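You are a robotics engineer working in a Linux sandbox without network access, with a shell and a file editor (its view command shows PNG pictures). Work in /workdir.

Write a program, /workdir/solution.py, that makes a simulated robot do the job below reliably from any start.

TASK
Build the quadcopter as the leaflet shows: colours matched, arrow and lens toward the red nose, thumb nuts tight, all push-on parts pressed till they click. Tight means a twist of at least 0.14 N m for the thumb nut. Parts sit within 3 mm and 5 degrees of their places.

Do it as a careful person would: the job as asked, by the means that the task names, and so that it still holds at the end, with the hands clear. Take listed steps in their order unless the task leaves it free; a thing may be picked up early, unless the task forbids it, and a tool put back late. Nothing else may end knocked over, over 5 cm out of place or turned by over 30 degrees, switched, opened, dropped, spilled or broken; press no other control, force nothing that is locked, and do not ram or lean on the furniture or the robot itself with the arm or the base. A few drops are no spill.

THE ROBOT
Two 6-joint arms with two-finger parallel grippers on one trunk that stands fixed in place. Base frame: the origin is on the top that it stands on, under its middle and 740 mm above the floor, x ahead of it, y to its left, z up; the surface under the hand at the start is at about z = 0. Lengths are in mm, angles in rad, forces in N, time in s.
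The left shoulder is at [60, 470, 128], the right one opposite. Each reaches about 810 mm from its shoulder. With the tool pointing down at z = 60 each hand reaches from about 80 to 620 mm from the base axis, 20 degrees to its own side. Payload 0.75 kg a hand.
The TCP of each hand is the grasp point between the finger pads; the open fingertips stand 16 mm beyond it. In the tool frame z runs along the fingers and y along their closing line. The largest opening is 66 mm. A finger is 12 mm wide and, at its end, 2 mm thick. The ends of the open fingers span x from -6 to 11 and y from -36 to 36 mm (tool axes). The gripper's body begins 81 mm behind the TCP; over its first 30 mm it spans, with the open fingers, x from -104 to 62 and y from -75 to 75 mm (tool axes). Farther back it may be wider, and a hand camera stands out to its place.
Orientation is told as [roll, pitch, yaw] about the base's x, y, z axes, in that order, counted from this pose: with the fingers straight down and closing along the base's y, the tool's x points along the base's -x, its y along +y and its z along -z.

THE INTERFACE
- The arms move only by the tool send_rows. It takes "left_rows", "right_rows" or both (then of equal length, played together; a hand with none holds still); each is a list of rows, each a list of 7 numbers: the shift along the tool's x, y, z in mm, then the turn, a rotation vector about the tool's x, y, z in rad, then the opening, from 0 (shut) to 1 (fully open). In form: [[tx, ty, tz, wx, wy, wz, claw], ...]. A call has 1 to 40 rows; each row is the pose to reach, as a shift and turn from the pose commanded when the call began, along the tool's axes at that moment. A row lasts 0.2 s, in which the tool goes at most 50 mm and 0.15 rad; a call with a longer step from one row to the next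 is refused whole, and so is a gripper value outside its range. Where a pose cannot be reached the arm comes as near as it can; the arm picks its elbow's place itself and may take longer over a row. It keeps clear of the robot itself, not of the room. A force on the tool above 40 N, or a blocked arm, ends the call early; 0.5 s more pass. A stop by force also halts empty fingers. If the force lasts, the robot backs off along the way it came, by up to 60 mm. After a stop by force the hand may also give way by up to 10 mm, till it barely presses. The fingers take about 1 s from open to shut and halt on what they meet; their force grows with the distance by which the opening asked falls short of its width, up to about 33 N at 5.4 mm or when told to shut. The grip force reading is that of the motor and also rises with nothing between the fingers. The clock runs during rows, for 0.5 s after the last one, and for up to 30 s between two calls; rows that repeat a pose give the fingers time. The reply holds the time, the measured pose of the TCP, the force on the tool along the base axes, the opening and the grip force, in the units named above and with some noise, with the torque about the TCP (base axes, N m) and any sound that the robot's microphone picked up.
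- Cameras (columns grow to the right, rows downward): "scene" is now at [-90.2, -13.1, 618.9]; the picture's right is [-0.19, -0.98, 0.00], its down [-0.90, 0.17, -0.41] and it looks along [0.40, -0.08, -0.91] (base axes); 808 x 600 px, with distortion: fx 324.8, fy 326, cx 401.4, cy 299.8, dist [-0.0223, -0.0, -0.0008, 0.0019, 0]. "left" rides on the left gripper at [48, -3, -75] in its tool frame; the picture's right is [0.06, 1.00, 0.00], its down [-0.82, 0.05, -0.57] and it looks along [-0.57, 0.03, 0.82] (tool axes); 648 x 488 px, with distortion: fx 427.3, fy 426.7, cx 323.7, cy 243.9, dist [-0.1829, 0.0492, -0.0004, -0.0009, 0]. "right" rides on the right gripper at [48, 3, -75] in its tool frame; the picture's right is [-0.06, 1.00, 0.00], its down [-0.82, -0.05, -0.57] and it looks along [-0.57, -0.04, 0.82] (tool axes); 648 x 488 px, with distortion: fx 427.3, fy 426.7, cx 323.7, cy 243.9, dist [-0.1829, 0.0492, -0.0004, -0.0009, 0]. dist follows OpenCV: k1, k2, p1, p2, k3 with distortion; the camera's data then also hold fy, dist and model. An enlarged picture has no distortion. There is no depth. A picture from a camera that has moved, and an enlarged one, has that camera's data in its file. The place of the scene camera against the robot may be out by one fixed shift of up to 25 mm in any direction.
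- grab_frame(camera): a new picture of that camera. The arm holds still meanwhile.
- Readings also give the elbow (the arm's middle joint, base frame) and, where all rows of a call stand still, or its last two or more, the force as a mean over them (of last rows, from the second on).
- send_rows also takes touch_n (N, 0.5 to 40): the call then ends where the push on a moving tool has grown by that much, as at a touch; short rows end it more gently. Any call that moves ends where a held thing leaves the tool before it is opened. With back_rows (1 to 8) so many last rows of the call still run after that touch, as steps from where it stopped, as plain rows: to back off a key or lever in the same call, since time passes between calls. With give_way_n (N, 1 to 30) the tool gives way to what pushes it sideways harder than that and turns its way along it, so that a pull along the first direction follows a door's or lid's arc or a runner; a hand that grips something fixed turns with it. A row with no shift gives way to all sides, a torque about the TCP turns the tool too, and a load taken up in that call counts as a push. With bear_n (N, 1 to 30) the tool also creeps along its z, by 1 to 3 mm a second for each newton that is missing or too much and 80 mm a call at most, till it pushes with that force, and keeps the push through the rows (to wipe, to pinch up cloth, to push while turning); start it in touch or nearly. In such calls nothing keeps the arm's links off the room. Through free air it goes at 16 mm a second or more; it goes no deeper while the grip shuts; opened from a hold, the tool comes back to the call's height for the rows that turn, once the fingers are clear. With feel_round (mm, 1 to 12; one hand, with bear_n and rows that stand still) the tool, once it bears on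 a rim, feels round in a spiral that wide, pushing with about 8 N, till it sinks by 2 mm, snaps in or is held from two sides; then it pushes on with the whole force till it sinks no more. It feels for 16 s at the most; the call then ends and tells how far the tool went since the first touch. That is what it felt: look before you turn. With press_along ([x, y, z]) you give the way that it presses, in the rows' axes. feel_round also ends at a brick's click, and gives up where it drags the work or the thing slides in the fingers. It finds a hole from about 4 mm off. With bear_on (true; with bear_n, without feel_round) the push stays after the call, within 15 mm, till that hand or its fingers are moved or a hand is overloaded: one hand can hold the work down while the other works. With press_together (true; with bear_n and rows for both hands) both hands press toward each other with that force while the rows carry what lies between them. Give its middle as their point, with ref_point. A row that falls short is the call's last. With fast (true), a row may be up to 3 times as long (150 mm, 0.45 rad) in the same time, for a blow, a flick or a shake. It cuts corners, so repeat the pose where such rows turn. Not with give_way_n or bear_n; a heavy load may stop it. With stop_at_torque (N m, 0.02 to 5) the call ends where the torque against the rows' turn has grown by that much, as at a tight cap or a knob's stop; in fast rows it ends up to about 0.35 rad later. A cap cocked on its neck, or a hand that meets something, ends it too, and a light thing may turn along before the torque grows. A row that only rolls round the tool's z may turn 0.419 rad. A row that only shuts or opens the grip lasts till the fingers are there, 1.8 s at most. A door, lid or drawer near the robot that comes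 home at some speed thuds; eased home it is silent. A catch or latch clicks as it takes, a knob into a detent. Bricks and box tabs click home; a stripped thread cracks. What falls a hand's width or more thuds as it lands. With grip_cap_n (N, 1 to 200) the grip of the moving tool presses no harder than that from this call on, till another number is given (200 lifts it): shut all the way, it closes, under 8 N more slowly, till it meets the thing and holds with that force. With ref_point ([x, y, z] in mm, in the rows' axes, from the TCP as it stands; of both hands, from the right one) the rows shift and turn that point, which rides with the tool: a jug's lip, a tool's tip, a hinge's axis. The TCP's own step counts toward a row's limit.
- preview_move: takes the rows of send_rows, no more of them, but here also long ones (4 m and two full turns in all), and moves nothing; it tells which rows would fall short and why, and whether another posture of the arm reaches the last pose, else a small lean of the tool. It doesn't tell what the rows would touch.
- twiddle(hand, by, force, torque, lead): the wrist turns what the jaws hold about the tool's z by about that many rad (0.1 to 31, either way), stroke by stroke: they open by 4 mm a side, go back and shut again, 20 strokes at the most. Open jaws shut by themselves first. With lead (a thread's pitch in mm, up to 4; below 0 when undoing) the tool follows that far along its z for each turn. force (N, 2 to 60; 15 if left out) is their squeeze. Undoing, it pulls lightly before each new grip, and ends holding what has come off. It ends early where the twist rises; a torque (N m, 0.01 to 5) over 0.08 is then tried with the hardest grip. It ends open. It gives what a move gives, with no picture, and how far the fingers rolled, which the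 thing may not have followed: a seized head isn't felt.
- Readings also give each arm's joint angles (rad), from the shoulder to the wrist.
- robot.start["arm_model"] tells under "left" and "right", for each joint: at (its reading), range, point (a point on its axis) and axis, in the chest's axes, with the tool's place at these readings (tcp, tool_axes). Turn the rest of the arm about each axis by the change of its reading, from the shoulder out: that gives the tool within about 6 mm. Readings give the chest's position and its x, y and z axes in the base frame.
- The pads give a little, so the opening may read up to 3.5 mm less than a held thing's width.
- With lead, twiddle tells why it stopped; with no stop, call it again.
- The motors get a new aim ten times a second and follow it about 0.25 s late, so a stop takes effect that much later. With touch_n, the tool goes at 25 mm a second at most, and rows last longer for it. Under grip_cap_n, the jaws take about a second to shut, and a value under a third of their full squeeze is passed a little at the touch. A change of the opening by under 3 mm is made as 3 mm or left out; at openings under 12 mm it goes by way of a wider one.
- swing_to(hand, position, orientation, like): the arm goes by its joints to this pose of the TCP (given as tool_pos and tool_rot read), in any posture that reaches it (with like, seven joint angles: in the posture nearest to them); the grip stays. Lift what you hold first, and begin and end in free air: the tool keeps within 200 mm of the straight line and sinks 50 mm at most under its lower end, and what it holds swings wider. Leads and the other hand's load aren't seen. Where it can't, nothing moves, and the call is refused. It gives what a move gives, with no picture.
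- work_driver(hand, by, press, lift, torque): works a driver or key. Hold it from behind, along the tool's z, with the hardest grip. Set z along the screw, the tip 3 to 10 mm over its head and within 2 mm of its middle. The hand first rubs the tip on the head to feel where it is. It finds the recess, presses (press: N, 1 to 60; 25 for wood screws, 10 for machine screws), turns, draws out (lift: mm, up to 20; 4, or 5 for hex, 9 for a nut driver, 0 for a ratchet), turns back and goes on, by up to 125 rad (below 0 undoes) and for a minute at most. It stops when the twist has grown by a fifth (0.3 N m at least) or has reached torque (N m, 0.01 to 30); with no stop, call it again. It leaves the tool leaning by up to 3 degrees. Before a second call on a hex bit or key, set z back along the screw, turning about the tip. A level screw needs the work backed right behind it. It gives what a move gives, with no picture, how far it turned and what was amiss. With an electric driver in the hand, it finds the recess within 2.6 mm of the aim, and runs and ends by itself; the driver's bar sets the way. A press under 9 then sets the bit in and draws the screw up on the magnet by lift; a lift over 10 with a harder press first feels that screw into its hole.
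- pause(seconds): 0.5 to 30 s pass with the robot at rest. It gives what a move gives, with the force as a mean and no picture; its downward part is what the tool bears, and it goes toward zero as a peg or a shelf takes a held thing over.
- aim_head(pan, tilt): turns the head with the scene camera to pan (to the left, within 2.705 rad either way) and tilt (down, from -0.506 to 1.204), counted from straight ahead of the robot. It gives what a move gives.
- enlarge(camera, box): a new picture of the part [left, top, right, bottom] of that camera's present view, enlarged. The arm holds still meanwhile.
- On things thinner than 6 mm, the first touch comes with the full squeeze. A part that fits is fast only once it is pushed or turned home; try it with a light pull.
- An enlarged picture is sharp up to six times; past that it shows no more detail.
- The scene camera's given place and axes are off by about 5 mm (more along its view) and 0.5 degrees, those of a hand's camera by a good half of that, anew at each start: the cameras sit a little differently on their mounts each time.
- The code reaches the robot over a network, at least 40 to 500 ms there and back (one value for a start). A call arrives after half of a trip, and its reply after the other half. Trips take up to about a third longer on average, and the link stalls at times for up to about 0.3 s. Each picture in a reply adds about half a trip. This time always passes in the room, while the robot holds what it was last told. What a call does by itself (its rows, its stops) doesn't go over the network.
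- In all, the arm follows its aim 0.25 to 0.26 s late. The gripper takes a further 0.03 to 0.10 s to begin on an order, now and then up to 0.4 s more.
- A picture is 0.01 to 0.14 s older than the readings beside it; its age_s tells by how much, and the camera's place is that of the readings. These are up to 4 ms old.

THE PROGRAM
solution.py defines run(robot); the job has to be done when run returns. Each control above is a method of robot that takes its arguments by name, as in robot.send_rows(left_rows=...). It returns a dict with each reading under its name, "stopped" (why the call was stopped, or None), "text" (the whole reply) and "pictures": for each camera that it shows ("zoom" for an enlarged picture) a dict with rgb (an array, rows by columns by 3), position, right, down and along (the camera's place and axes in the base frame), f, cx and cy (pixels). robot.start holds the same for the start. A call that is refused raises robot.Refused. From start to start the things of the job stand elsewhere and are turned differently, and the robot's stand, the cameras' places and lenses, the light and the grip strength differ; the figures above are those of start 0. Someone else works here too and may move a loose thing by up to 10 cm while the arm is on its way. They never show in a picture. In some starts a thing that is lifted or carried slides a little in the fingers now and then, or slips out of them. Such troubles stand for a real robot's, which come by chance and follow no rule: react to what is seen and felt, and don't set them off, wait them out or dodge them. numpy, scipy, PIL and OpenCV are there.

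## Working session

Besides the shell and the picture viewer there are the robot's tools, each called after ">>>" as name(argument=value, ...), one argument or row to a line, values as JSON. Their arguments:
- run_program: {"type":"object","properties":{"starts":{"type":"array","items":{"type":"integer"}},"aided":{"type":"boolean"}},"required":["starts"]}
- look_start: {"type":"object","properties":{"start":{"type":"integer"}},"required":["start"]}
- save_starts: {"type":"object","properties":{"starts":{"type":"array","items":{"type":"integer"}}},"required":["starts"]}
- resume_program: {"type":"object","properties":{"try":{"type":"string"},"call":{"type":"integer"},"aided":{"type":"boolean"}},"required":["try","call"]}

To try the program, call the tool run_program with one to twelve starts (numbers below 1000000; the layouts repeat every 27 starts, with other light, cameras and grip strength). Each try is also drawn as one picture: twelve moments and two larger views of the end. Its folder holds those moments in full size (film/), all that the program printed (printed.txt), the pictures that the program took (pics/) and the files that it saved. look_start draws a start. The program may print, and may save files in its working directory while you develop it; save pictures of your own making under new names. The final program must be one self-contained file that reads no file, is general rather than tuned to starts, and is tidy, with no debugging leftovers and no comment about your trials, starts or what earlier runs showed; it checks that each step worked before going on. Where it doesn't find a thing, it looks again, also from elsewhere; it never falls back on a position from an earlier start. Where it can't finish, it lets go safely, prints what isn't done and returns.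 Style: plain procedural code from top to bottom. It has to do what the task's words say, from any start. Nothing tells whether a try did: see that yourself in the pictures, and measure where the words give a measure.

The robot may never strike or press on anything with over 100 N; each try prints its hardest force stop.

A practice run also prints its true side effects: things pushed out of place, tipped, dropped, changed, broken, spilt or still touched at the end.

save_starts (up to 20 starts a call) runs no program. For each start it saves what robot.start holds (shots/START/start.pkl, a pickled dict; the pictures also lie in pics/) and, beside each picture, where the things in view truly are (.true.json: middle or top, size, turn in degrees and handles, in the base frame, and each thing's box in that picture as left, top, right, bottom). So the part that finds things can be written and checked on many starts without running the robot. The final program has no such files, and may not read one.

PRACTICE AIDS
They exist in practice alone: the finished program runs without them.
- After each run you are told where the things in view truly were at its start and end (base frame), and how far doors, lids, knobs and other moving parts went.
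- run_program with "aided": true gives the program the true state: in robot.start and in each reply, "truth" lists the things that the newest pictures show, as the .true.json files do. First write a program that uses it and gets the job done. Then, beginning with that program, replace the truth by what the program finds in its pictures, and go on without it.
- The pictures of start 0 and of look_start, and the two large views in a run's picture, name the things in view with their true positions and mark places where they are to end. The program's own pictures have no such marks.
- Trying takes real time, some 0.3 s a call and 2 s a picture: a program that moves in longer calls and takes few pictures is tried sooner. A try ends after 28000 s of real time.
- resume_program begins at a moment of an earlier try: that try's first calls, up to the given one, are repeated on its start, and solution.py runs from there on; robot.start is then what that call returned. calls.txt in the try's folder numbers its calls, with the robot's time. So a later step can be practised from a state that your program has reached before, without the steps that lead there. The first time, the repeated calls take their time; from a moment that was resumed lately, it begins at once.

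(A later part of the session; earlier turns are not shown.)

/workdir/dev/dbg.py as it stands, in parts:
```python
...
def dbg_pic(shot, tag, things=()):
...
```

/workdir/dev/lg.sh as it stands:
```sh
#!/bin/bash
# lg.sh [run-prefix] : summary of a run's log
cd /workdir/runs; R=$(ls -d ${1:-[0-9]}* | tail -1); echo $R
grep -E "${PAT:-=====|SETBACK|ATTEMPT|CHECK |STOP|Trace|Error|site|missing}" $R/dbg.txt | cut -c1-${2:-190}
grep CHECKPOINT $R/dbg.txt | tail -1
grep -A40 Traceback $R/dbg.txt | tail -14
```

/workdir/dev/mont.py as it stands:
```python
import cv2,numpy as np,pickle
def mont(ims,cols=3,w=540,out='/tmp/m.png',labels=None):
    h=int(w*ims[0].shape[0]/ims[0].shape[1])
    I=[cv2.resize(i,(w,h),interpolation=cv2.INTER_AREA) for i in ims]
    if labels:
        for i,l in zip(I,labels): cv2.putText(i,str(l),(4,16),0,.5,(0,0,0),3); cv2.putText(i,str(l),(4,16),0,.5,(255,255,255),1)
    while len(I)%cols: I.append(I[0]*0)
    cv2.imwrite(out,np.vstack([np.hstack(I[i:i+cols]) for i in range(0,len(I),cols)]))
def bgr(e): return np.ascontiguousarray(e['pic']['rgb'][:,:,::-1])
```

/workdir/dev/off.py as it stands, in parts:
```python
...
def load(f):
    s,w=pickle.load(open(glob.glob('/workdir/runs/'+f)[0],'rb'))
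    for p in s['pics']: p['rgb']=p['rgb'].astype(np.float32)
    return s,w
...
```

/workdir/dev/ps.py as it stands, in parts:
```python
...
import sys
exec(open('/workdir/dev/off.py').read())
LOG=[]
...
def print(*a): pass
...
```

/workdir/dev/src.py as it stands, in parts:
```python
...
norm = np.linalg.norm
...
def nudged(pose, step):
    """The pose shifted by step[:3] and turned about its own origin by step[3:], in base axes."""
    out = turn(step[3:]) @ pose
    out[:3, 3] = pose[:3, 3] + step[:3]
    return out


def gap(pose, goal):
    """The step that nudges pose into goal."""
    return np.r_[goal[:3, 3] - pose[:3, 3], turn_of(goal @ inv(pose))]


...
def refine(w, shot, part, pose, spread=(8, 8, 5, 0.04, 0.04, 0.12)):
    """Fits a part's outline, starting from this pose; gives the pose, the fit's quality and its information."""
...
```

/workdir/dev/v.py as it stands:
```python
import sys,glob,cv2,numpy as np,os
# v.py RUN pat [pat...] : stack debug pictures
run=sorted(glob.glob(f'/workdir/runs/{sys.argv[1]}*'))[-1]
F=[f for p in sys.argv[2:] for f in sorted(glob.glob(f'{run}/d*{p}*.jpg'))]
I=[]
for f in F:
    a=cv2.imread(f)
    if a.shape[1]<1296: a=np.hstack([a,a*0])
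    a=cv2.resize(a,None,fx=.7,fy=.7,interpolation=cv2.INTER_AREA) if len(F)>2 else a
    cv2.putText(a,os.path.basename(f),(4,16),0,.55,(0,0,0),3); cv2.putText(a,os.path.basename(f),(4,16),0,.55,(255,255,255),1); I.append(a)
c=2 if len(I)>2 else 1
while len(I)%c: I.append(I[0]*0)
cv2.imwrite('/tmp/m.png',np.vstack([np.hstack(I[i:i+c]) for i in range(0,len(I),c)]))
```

```bash
cd /workdir/dev; ./lg.sh 047_start23 | grep -E "^\[" | tail -16 | head -9| cut -c1-150; n=$(grep -m1 "SETBACK nut" ../runs/047_start23/dbg.txt | sed 's/\[\([0-9]*\)\].*/\1/'); grep -B22 -m1 "SETBACK nut" ../runs/047_start23/dbg.txt | cut -c1-250; awk -v n=$n -F'[][]' '$2>n-32 && $2<n+3' ../runs/047_start23/moves.txt | grep -v miss | cut -c1-170
```

```text
[358] CHECK orange arm False q 0.87 off seat [-0.8   0.45 -0.47  0.9   0.96  0.52]
[358] ===== fetch deck None 3.5 left lean 9.74 [457.15  28.09   6.95]
[405] ATTEMPT deck (0, 0) height 0.0
[412] CHECK deck False q 0.72 off seat [-0.09  0.    0.17  0.4   0.14  0.05]
[412] ===== fetch nut 0 0.7 right lean 0.0 [ 207.62 -143.44    6.41]
[446] ATTEMPT nut (0, 0) height 6.11
[449] SETBACK nut 0 the drone is not where it was
[465] SETBACK nut 0 the body is not to be seen on the table
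[479] SETBACK nut 0 the body is not to be seen on the table
[426] grip nut q 0.58 1 change [-0.04  0.06 -0.54  0.03 -0.12  0.01] open 18.9
[428] grip nut q 0.55 1 change [ 0.24 -0.08 -0.6  -0.05  0.76 -0.01] open 18.9
[428]   observe body 0.52 [ 0.93  0.11 -0.71  0.3   0.12 -1.37]
[428] seat moved [ 0.28 -0.59 -0.68  0.07 -0.01 -0.96]
[432] grip nut q 0.54 1 change [-0.   -0.06  0.09  0.08 -0.13  0.02] open 18.9
[432]   observe body 0.36 [ 0.12 -0.8  -1.05 -0.42  0.05 -0.13]
[432] seat moved [ 0.05 -0.57 -0.37 -0.07  0.   -0.06]
[437] at mouth [-0.25 -0.46 -0.4  -0.51  0.2  -0.05]
[438]    lower 8.2 [-0.48 -0.18  8.21]
[439]    lower 6.5 [-0.28  0.22  7.81]
[440]    lower 4.8 [0.48 0.83 6.26]
[441]    lower 3.1 [0.56 0.92 6.15]
[442]    nudge [0.56 1.02 6.15]
[443]    CIRCLE [-1.33  2.06  6.21]
[444]    lower 4.51 [0.   0.1  6.21]
[445]    lower 2.81 [0.06 0.24 6.1 ]
[446]    nudge [-0.03  0.3   6.11]
[446] ATTEMPT nut (0, 0) height 6.11
[449] grip nut q 0.5 1 change [-0.54  0.06  0.22 -0.05 -2.05 -0.02] open 18.9
[449]   observe body 0.35 [-1.83  1.44  6.39 -1.46  0.25  0.64]
[449]   match body [(0.04, -87)]
[449]   observe body 0.27 [-0.68 -0.49  6.37 -1.41  1.93 -0.22]
[449] SETBACK nut 0 the drone is not where it was
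[418] follow move_to r tip [ 207.75 -143.66   11.09] dq [ 0.  2. -4.  4.  6. -6.] F [0.6, 1.4, 3.8] T [-0.25, 0.01, 0.01] open 33.0
[421] step_to steer r tip [ 208.25 -144.      8.24] dq [ 0.  2. -5. -0.  7. -7.] F [0.8, 2.7, 4.2] T [-0.22, 0.14, -0.03] open 33.0
[422] step_to steer r tip [ 208.8  -144.35    5.84] dq [-2. -2. -1.  1.  4. -5.] F [0.6, 1.2, 3.8] T [-0.2, 0.15, -0.02] open 33.0
[423] set_jaws pick r tip [ 209.12 -143.92    5.14] dq [-1.  1. -1.  2. -2. -4.] F [0.2, 1.8, 6.3] T [-0.18, 0.13, -0.05] open 18.9
[424] follow move_to r tip [ 208.85 -145.02   49.26] dq [ 0.  3. -1. -0.  6.  1.] F [-0.4, 0.6, -5.4] T [0.23, -0.06, -0.03] open 18.9
[427] follow travel r tip [259.07 -35.55  70.39] dq [-3. -8.  1. -0. -3. -5.] F [0.4, 1.5, 3.9] T [-0.19, 0.17, -0.08] open 18.9
[429] follow move_to r tip [258.26 -36.59  65.83] dq [-5.  0.  2.  2. -5.  1.] F [-3.5, -9.3, -0.6] T [0.24, -0.02, 0.03] open 18.9
[430] follow move_to r tip [257.35 -36.33  44.79] dq [-2. -1. -1.  1.  2.  1.] F [0.8, 1.6, 4.6] T [-0.19, 0.13, -0.03] open 18.9
[433] step_to steer r tip [256.66 -35.64  41.77] dq [ 1.  3. -2.  1.  0. -1.] F [0.9, 1.5, 3.1] T [-0.18, 0.18, -0.05] open 18.9
[434] step_to steer r tip [256.7  -35.43  40.05] dq [ 1.  2. -2. -0. -1.  3.] F [1.7, 1.6, 4.2] T [-0.15, 0.16, -0.08] open 18.9
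[435] step_to steer r tip [256.42 -36.21  36.83] dq [ 0.  1.  3. -0. -4.  1.] F [0.8, 2.4, 2.4] T [-0.16, 0.14, -0.08] open 18.9
[436] step_to steer r tip [256.1  -36.82  34.23] dq [-0.  0.  4.  1. -3. -2.] F [-0.9, -1.4, 3.6] T [-0.17, 0.14, -0.04] open 18.9
[437] step_to steer r tip [256.21 -36.51  35.05] dq [ 0.  1. -0. -0.  3. -0.] F [-4.3, -11.3, -0.7] T [0.27, -0.09, -0.01] open 18.9
[438] step_to lower r tip [256.   -36.23  33.36] dq [ 0. -1.  2.  1. -1.  1.] F [-4.0, -9.7, -0.2] T [-0.01, 0.07, -0.03] open 18.9
[439] step_to lower r tip [256.2  -35.82  32.96] dq [ 0. -3.  1.  1. -0.  0.] F [-2.8, -4.2, 1.2] T [-0.17, 0.17, -0.07] open 18.9
[440] step_to lower r tip [256.93 -35.24  31.41] dq [ 1. -1. -3. -2.  1.  1.] F [3.6, 7.3, 7.3] T [-0.25, 0.16, -0.03] open 18.9
[441] step_to lower r tip [257.   -35.18  31.3 ] dq [-0. -5. -3.  0.  2.  1.] F [3.5, 5.7, 11.8] T [-0.21, 0.24, -0.07] open 18.9
[442] press lower r tip [257.   -35.08  31.3 ] dq [ 0. -7. -5.  0.  0.  0.] F [3.2, 2.9, 10.0] T [-0.2, 0.2, -0.06] open 18.9
[443] circle lower r tip [255.17 -33.93  31.36] dq [ 4. -2. -2. -0.  2. -2.] F [-5.8, -12.9, 3.7] T [0.11, -0.04, 0.05] open 18.9
[444] step_to lower r tip [255.17 -33.83  31.36] dq [ 0.  0. -7.  0.  9. -1.] F [0.8, 2.6, 7.5] T [-0.2, 0.1, 0.02] open 18.9
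[445] step_to lower r tip [255.22 -33.71  31.25] dq [ 1. -1. -9. -1. 14.  0.] F [2.1, 3.9, 10.4] T [-0.22, 0.18, 0.02] open 18.9
[446] press lower r tip [255.13 -33.66  31.26] dq [-0. -9. -5.  1.  0.  1.] F [-1.9, -7.1, 6.2] T [0.4, -0.21, 0.05] open 18.9
[447] sink slide_on r tip [254.82 -34.49  34.96] dq [ 0. -1.  3. -1.  0.  4.] F [-4.3, -11.3, -2.7] T [0.19, -0.18, -0.03] open 18.9
[450] set_jaws recover r tip [254.92 -34.19  35.06] dq [ 0.  1.  1. -1.  1.  3.] F [-4.0, -9.8, -2.0] T [0.16, -0.16, 0.03] open 18.6
[451] sink recover r tip [253.89 -36.04  54.96] dq [ 1.  8.  5. -2.  1.  3.] F [1.3, 2.3, -8.0] T [0.17, -0.27, 0.03] open 18.6
```

View /workdir/runs/047_start23/film.png

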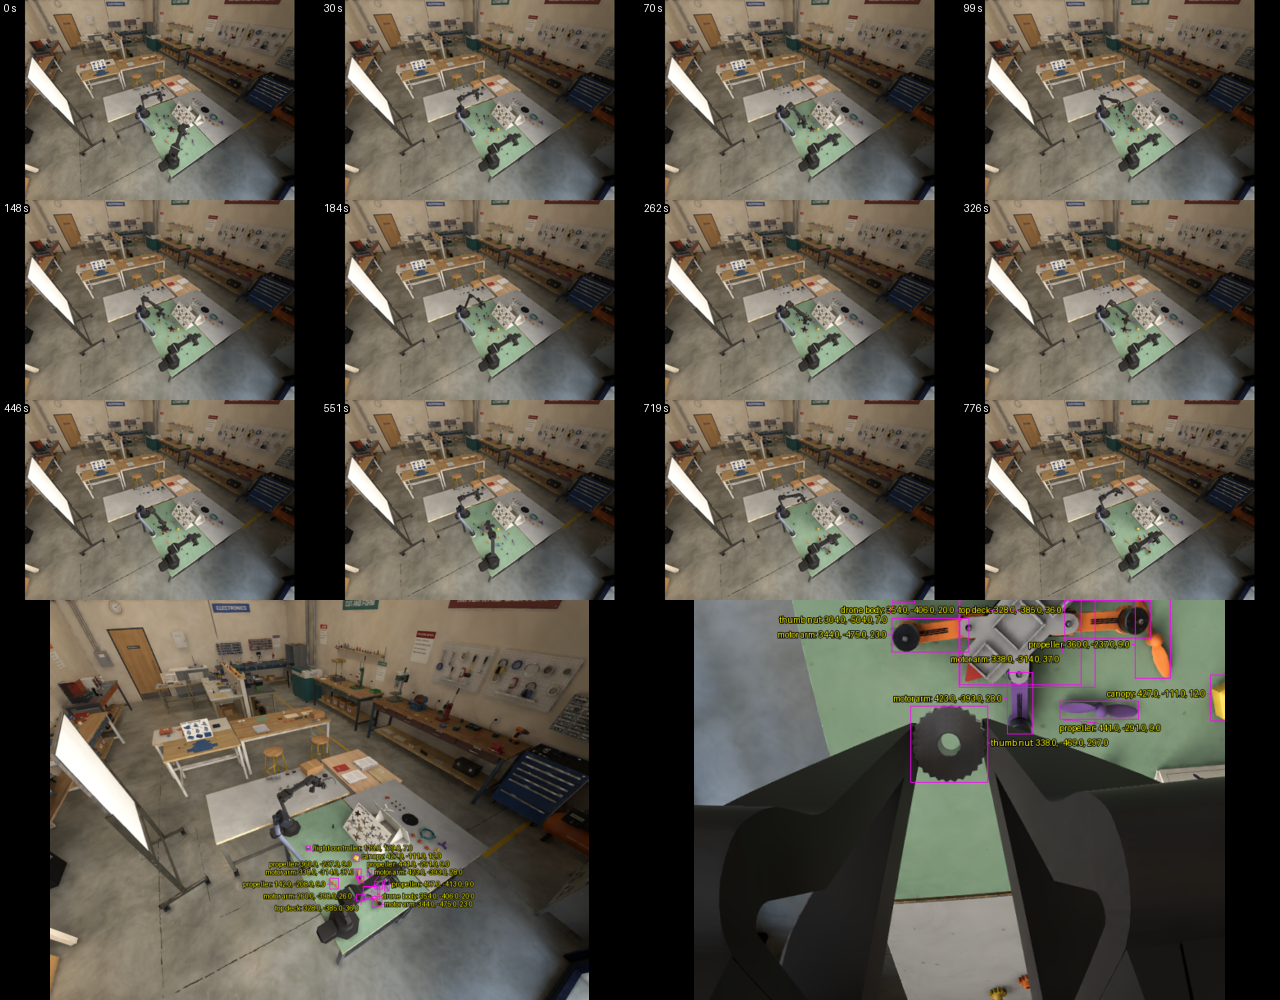

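```bash
cd /workdir/dev; awk '/fetch battery|carry battery/{f=1} f' ../runs/047_start22/dbg.txt | head -24 | cut -c1-330; echo; ./lg.sh 047_start26 | grep -E "^\[" | awk '/fetch nut 1/{f=1} f' | cut -c1-140 | head -24
```

```text
[1092] ===== fetch battery None 4.9 right lean 20.05 [ 195.91 -389.09   12.93]
[1095]   match battery [(0.91, 111)]
[1095]   observe battery 0.94 [-0.85  1.26  1.18  0.06  0.08 -0.45]
[1096] send_rows TEXT None ["right hand out of reach, approached as far as the arm can: row 1 (row 1: the arm would meet the robot's body; short by 9.0 mm and 0.0 rad)"]
[1096] SETBACK battery None the right arm's move was cut short
[1096] CHECKPOINT setback cpu 54 real 1091
[1098] ===== fetch battery None 5.9 right lean 20.05 [ 195.13 -387.91   12.95]
[1102]   match battery [(0.43, 111)]
[1102]   observe battery 0.74 [ 0.13  0.57  0.56  0.05  0.2  -0.05]
[1103] send_rows TEXT None ["right hand out of reach, approached as far as the arm can: row 2 (row 2: the arm would meet the robot's body; short by 12.0 mm and 0.0 rad)"]
[1103] SETBACK battery None the right arm's move was cut short
[1103] CHECKPOINT setback cpu 54 real 1095
[1105] ===== fetch battery None 6.8 right lean 20.05 [ 195.39 -387.58   12.95]
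[1109]   match battery [(0.92, 111)]
[1109]   observe battery 0.98 [-0.42 -0.5   0.56 -0.01  0.14  0.06]
[1110] send_rows TEXT None ["right hand out of reach, approached as far as the arm can: row 1 (row 1: the arm would meet the robot's body; short by 4.0 mm and 0.0 rad)"]
[1110] SETBACK battery None the right arm's move was cut short
[1110] CHECKPOINT setback cpu 55 real 1100
[1112] ===== fetch battery None 7.9 right lean 20.05 [ 194.99 -388.03   12.96]
[1116]   match battery [(0.45, 110)]
[1116]   observe battery 0.75 [ 0.06  0.49  0.09  0.04  0.17 -0.14]
[1117] send_rows TEXT None ["right hand out of reach, approached as far as the arm can: row 2 (row 2: the arm would meet the robot's body; short by 5.0 mm and 0.0 rad)"]
[1117] SETBACK battery None the right arm's move was cut short
[1117] CHECKPOINT setback cpu 56 real 1105

[464] ===== fetch nut 1 0.7 right lean 0.0 [ 477.89 -242.86    6.52]
[494] ATTEMPT nut (0, 0) height 3.99
[610] CHECK nut True q 0.55 off seat [-0.2  -0.25  0.11 -0.66  1.1   0.12]
[610] ===== fetch nut 2 0.7 right lean 0.0 [355.8  -39.56   6.46]
[640] ATTEMPT nut (0, 0) height 3.9
[732] CHECK nut True q 0.58 off seat [-0.32 -0.1   0.21  0.21  3.15  0.3 ]
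[732] ===== fetch nut 3 2.0 right lean 0.0 [408.97 -30.75   6.49]
[779] ATTEMPT nut (0, 0) height 4.06
[788] CHECK nut False q 0.29 off seat [ 0.19 -1.26 -3.32 -5.7  -4.5   0.65]
[788] SETBACK nut 3 the nut does not sit right
[844] SETBACK nut 3 the nut is not to be seen on the table
[849] CHECK nut False q 0.45 off seat [-0.64  0.95 -7.49 -1.6  -1.8   0.87]
[849] SETBACK nut 3 the nut does not sit right
[851] ===== carry nut 9.1 left [239.84  37.78  20.12] [230. 180.]
[861] SETBACK nut 3 the fingers missed the nut
[864] ===== fetch nut 3 4.4 left lean 0.0 [241.13  38.3   19.25]
[868] SETBACK nut 3 the nut is not where it was
[921] SETBACK nut 3 the nut is not to be seen on the table
[926] CHECK nut False q 0.43 off seat [-1.58  0.12 -7.28 -1.59 -1.29 -0.41]
[926] SETBACK nut 3 the nut does not sit right
[928] ===== carry nut 7.9 left [232.51  33.56  20.19] [270. 160.]
[936] SETBACK nut 3 the nut is not where it was
[938] ===== fetch nut 3 4.4 left lean 0.0 [233.39  33.81  21.6 ]
[950] SETBACK nut 3 the left hand is held up
```

```bash
cd /workdir/dev; awk -F'[][]' '$2>=748 && $2<=788' ../runs/047_start26/dbg.txt | cut -c1-150; awk -F'[][]' '$2>=776 && $2<=788' ../runs/047_start26/moves.txt | cut -c1-170; ls ../runs/047_start26 | grep -E "d07[4-9]|d08[45]" | tr '\n' ' '; python v.py 047_start26 07[4-6]?_seat 078?_nut 078?_check 0849_check
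```

```text
[749] grip nut q 0.63 1 change [ 0.29 -0.05 -0.26  0.01  0.52  0.02] open 18.6
[749]   observe body 0.56 [ 0.01 -0.06 -0.66 -0.03  0.3  -0.03]
[749] seat moved [ 0.08  0.03 -0.55 -0.01  0.09 -0.01]
[753] grip nut q 0.61 1 change [-0.28  0.05  0.2  -0.02 -0.72 -0.03] open 18.6
[753]   observe body 0.42 [ 0.26  0.27  0.69  0.04  0.28 -0.01]
[753] seat moved [0.28 0.12 0.39 0.02 0.11 0.  ]
[758] at mouth [-0.44 -0.37 -0.96  0.12  0.12 -0.06]
[759]    lower 7.64 [ 1.5   0.85 11.43]
[760]    nudge [ 1.72 -0.88  8.15]
[761]    lower 6.45 [ 2.73  1.29 11.35]
[762]    nudge [ 3.05 -0.58  7.58]
[763]    lower 5.88 [ 2.57  1.24 10.37]
[764]    nudge [2.82 0.43 7.69]
[765]    lower 5.99 [2.82 0.33 7.59]
[766]    lower 4.29 [2.82 0.33 7.59]
[767]    nudge [ 2.7  -0.03  7.5 ]
[768]    CIRCLE [ 5.71  1.31 11.52]
[769]    lower 9.82 [ 0.16  0.89 11.41]
[770]    lower 8.12 [2.02 0.62 9.11]
[771]    lower 6.42 [2.04 1.07 8.2 ]
[772]    lower 4.72 [2.68 0.68 6.21]
[773]    lower 3.02 [2.68 0.58 5.81]
[774]    nudge [ 2.91 -0.41  4.23]
[775]    lower 2.53 [2.36 0.82 7.24]
[776]    nudge [ 2.63 -0.04  4.26]
[777]    lower 2.56 [ 2.62 -0.14  4.36]
[778]    lower 0.86 [ 2.63 -0.04  4.26]
[779]    nudge [ 2.62 -0.04  4.06]
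[779] ATTEMPT nut (0, 0) height 4.06
[781]       twist 0.03 0.03 j6 2.85 tip z 7.9
[781] STROKE 0 twist 0.0
[786]   observe body 0.43 [ 0.   -0.21  0.01  0.17  0.19  0.26]
[786] drone turned 0.27 nut 0.18 [-0.52  0.13  4.45]
[788]   observe body 0.44 [-0.19  0.05 -0.08  0.23  0.35  0.08]
[788] CHECK nut False q 0.29 off seat [ 0.19 -1.26 -3.32 -5.7  -4.5   0.65]
[788] SETBACK nut 3 the nut does not sit right
[788] CHECKPOINT setback cpu 41 real 846
[776] press lower r tip [249.18  40.5   29.08] dq [-2. -2. -7. -0.  3. -2.] F [-4.8, -14.3, 0.7] T [0.2, -0.18, 0.0] open 18.6
[777] step_to lower r tip [249.18  40.4   29.18] dq [-5. -2. -2. -0. -0. -5.] F [-3.7, -10.7, 0.6] T [0.19, -0.12, 0.02] open 18.6
[778] step_to lower r tip [249.18  40.5   29.08] dq [-5. -6. -1.  0.  0. -4.] F [-3.4, -6.8, 1.5] T [0.04, -0.07, 0.04] open 18.6
[779] press lower r tip [249.18  40.5   28.88] dq [-2. -8. -5.  0. -0. -3.] F [-4.0, -9.9, 2.8] T [0.19, -0.1, -0.03] open 18.6
[780] press stroke r tip [249.17  40.17  28.79] dq [ -0. -14.  -9.   3.   1.  -1.] F [-2.5, -6.1, 6.5] T [0.33, 0.09, -0.01] open 18.6
[781] roll stroke r tip [250.35  39.24  28.9 ] dq [  1. -14. -11.  -3.   2.  -1.] F [-0.6, 0.9, 10.4] T [-0.24, 0.08, 0.03] open 18.6
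[782] press screw_down r tip [250.95  39.35  30.3 ] dq [ -1.  -9. -11.  -0.   6.  -1.] F [2.1, 3.4, -1.0] T [-0.15, 0.16, 0.0] open 18.6
[783] set_jaws screw_down r tip [251.39  39.46  30.61] dq [-0. -1.  0. -2.  0.  0.] F [0.4, 1.0, -1.4] T [-0.07, 0.14, 0.01] open 24.7
[784] sink screw_down r tip [251.34  39.5   43.71] dq [-0. -1.  2.  1. -2.  1.] F [-0.9, -0.3, -5.2] T [0.27, -0.03, -0.06] open 24.7
[785] roll grip_nut_anew r tip [253.58  41.8   46.12] dq [ -3.   1. -12.   1.   5.   5.] F [4.9, 11.7, -2.0] T [-0.08, 0.03, -0.03] open 31.7
d0740_look2.jpg d0747_held.jpg d0749_seat.jpg d0753_seat.jpg d0786_nut.jpg d0788_check.jpg d0795_lookout.jpg d0844_lookout.jpg d0849_check.jpg d0854_look1.jpg d0858_look2.jpg 
```

View /tmp/m.png

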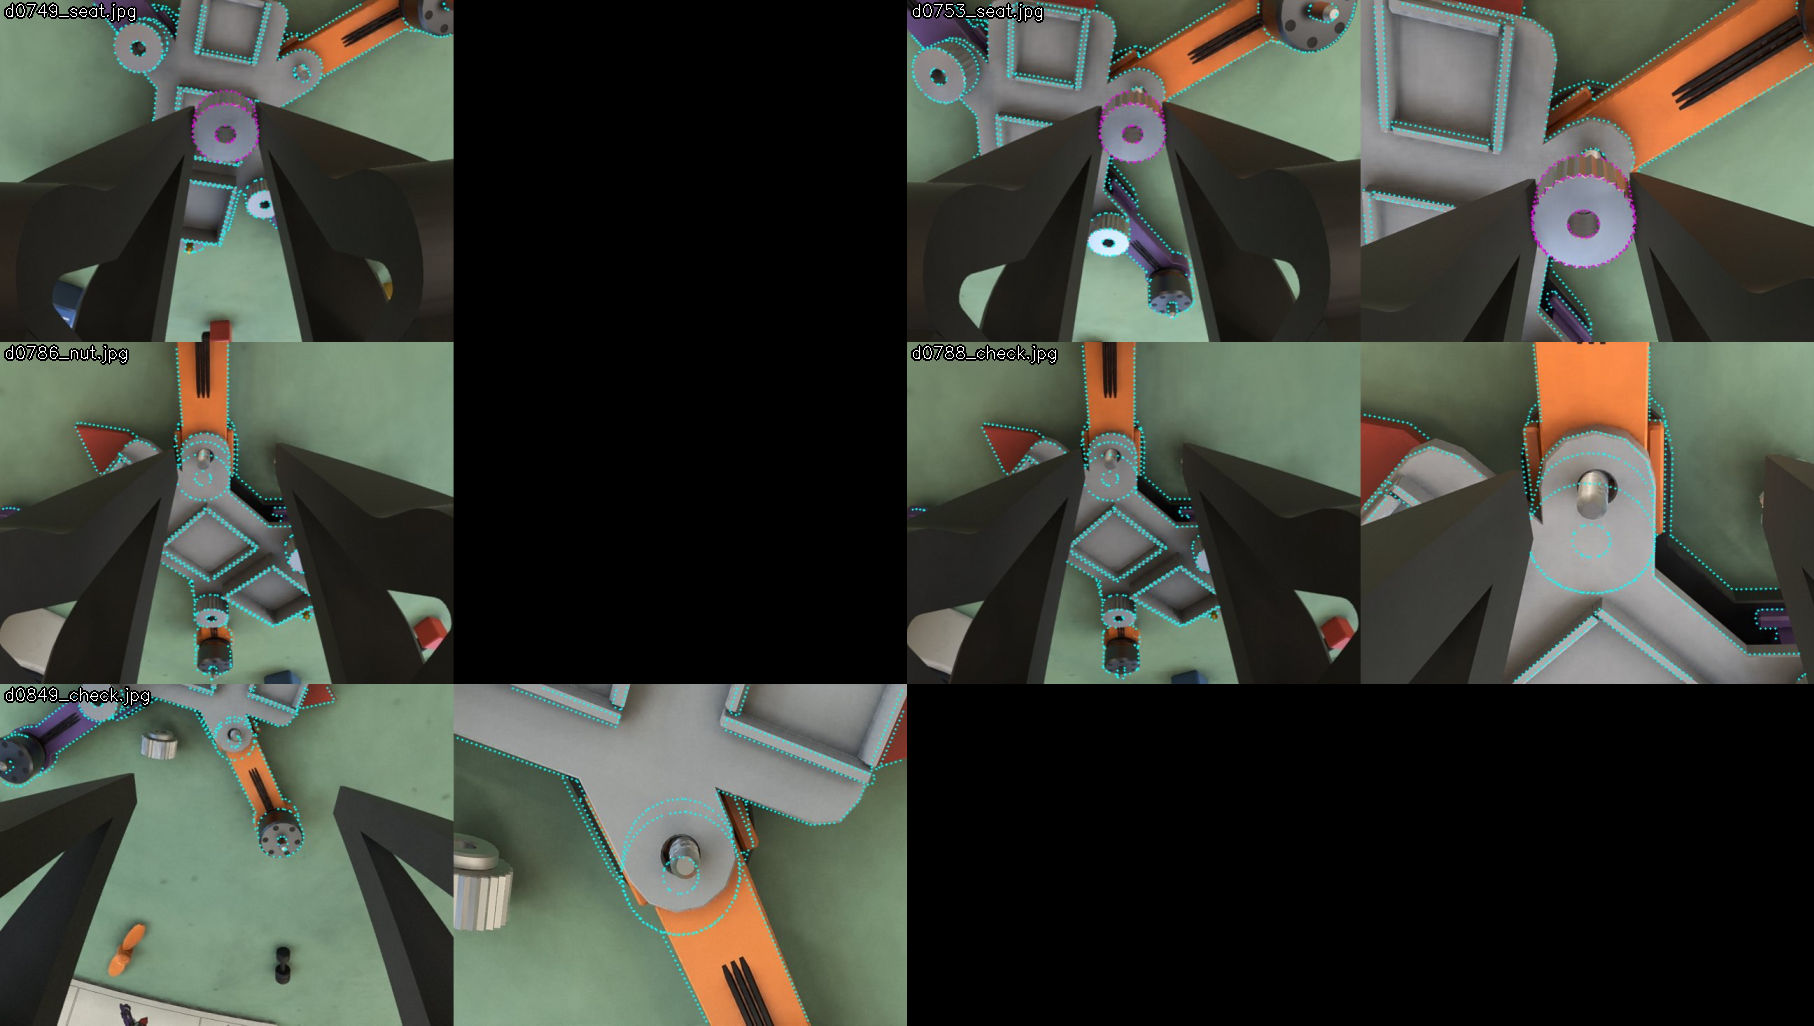

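```bash
cd /workdir/dev; grep -c slipped ../runs/047*/dbg.txt | tr '\n' ' ' | sed 's#../runs/047_##g; s#/dbg.txt##g'; cat > t1.py <<'E'
exec(open('/workdir/dev/off.py').read())
I=[]
F=sorted(glob.glob('/workdir/runs/04[57]*/s*nodrone.pkl'))
for f in F:
    shot,w=load(f.split('runs/')[1]); body=w['body']
    held=w['held'][shot['hand']]
    res=[]
    for d in ([0,0,0],[6,0,0],[0,-6,0],[-14,10,0],[20,20,0.2],[0,0,0.25]):
        p=nudged(body['pose'],np.r_[d[0],d[1],0,0,0,d[2]])
        pose,q,_=refine(w,shot,body,p,[3,3,2.5,.02,.02,.04]); g=gap(body['pose'],pose)
        res.append(f"{q:.2f}({norm(g[:2]):.0f})")
    print(f.split('runs/')[1],held and held['kind'],*res)
    dbg_pic(dict(shot,pics=shot['pics'][:1]),'x',[(body['solids'],body['pose'])]+([(held['solids'],shot['tool']@held['grip'])] if held else []))
    a=cv2.resize(cv2.imread('d0000_x.jpg'),None,fx=.7,fy=.7,interpolation=cv2.INTER_AREA); cv2.putText(a,f.split('runs/')[1][:20],(4,16),0,.55,(255,255,255),1); I.append(a)
a=cv2.imread(glob.glob('/workdir/runs/047_start25/d1062*')[0]); I+= [cv2.resize(x,None,fx=.7,fy=.7,interpolation=cv2.INTER_AREA) for x in (a[:,:648],a[:,648:])]
while len(I)%4: I.append(I[0]*0)
cv2.imwrite('/tmp/m.png',np.vstack([np.hstack(I[i:i+4]) for i in range(0,len(I),4)]))
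E
python t1.py
```

```text
start18:0 start19:0 start20:0 start21:0 start22:0 start23:0 start24:0 start25:0 start26:0 start55:0 start56:0 start60:0 045_start12/s0333_nodrone.pkl deck 0.53(1) 0.52(1) 0.52(1) 0.34(16) 0.04(24) 0.06(4)
045_start12/s0802_nodrone.pkl None 0.05(1) 0.04(5) 0.04(6) 0.02(17) 0.04(28) 0.04(1)
047_start18/s0512_nodrone.pkl nut 0.22(1) 0.21(1) 0.18(1) 0.03(18) 0.02(28) 0.04(0)
047_start19/s1048_nodrone.pkl None 0.21(2) 0.21(2) 0.20(2) 0.05(15) 0.03(28) 0.04(3)
047_start21/s0530_nodrone.pkl nut 0.20(1) 0.19(1) 0.19(1) 0.04(19) 0.05(26) 0.05(1)
047_start21/s0586_nodrone.pkl nut 0.21(1) 0.21(1) 0.22(1) 0.04(19) 0.06(25) 0.05(1)
047_start21/s0660_nodrone.pkl nut 0.22(0) 0.22(0) 0.21(0) 0.04(18) 0.07(26) 0.05(0)
047_start21/s0676_nodrone.pkl nut 0.22(0) 0.22(0) 0.22(0) 0.04(17) 0.07(25) 0.05(1)
047_start23/s0449_nodrone.pkl nut 0.35(2) 0.30(2) 0.35(2) 0.07(15) 0.01(28) 0.04(3)
047_start24/s0909_nodrone.pkl canopy 0.45(0) 0.45(0) 0.45(0) 0.09(14) 0.03(28) 0.03(0)
047_start24/s0948_nodrone.pkl canopy 0.49(1) 0.49(1) 0.47(1) 0.11(17) 0.03(28) 0.03(1)
047_start26/s0926_nodrone.pkl None 0.46(13) 0.04(5) 0.45(13) 0.04(14) 0.03(30) 0.07(2)
047_start55/s1147_nodrone.pkl battery 0.37(1) 0.37(1) 0.37(1) 0.15(16) 0.03(28) 0.04(1)
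047_start56/s1233_nodrone.pkl antenna 0.23(1) 0.25(1) 0.23(0) 0.04(18) 0.03(28) 0.04(2)
047_start56/s1374_nodrone.pkl propeller 0.41(2) 0.42(2) 0.42(2) 0.24(7) 0.18(25) 0.10(4)
```

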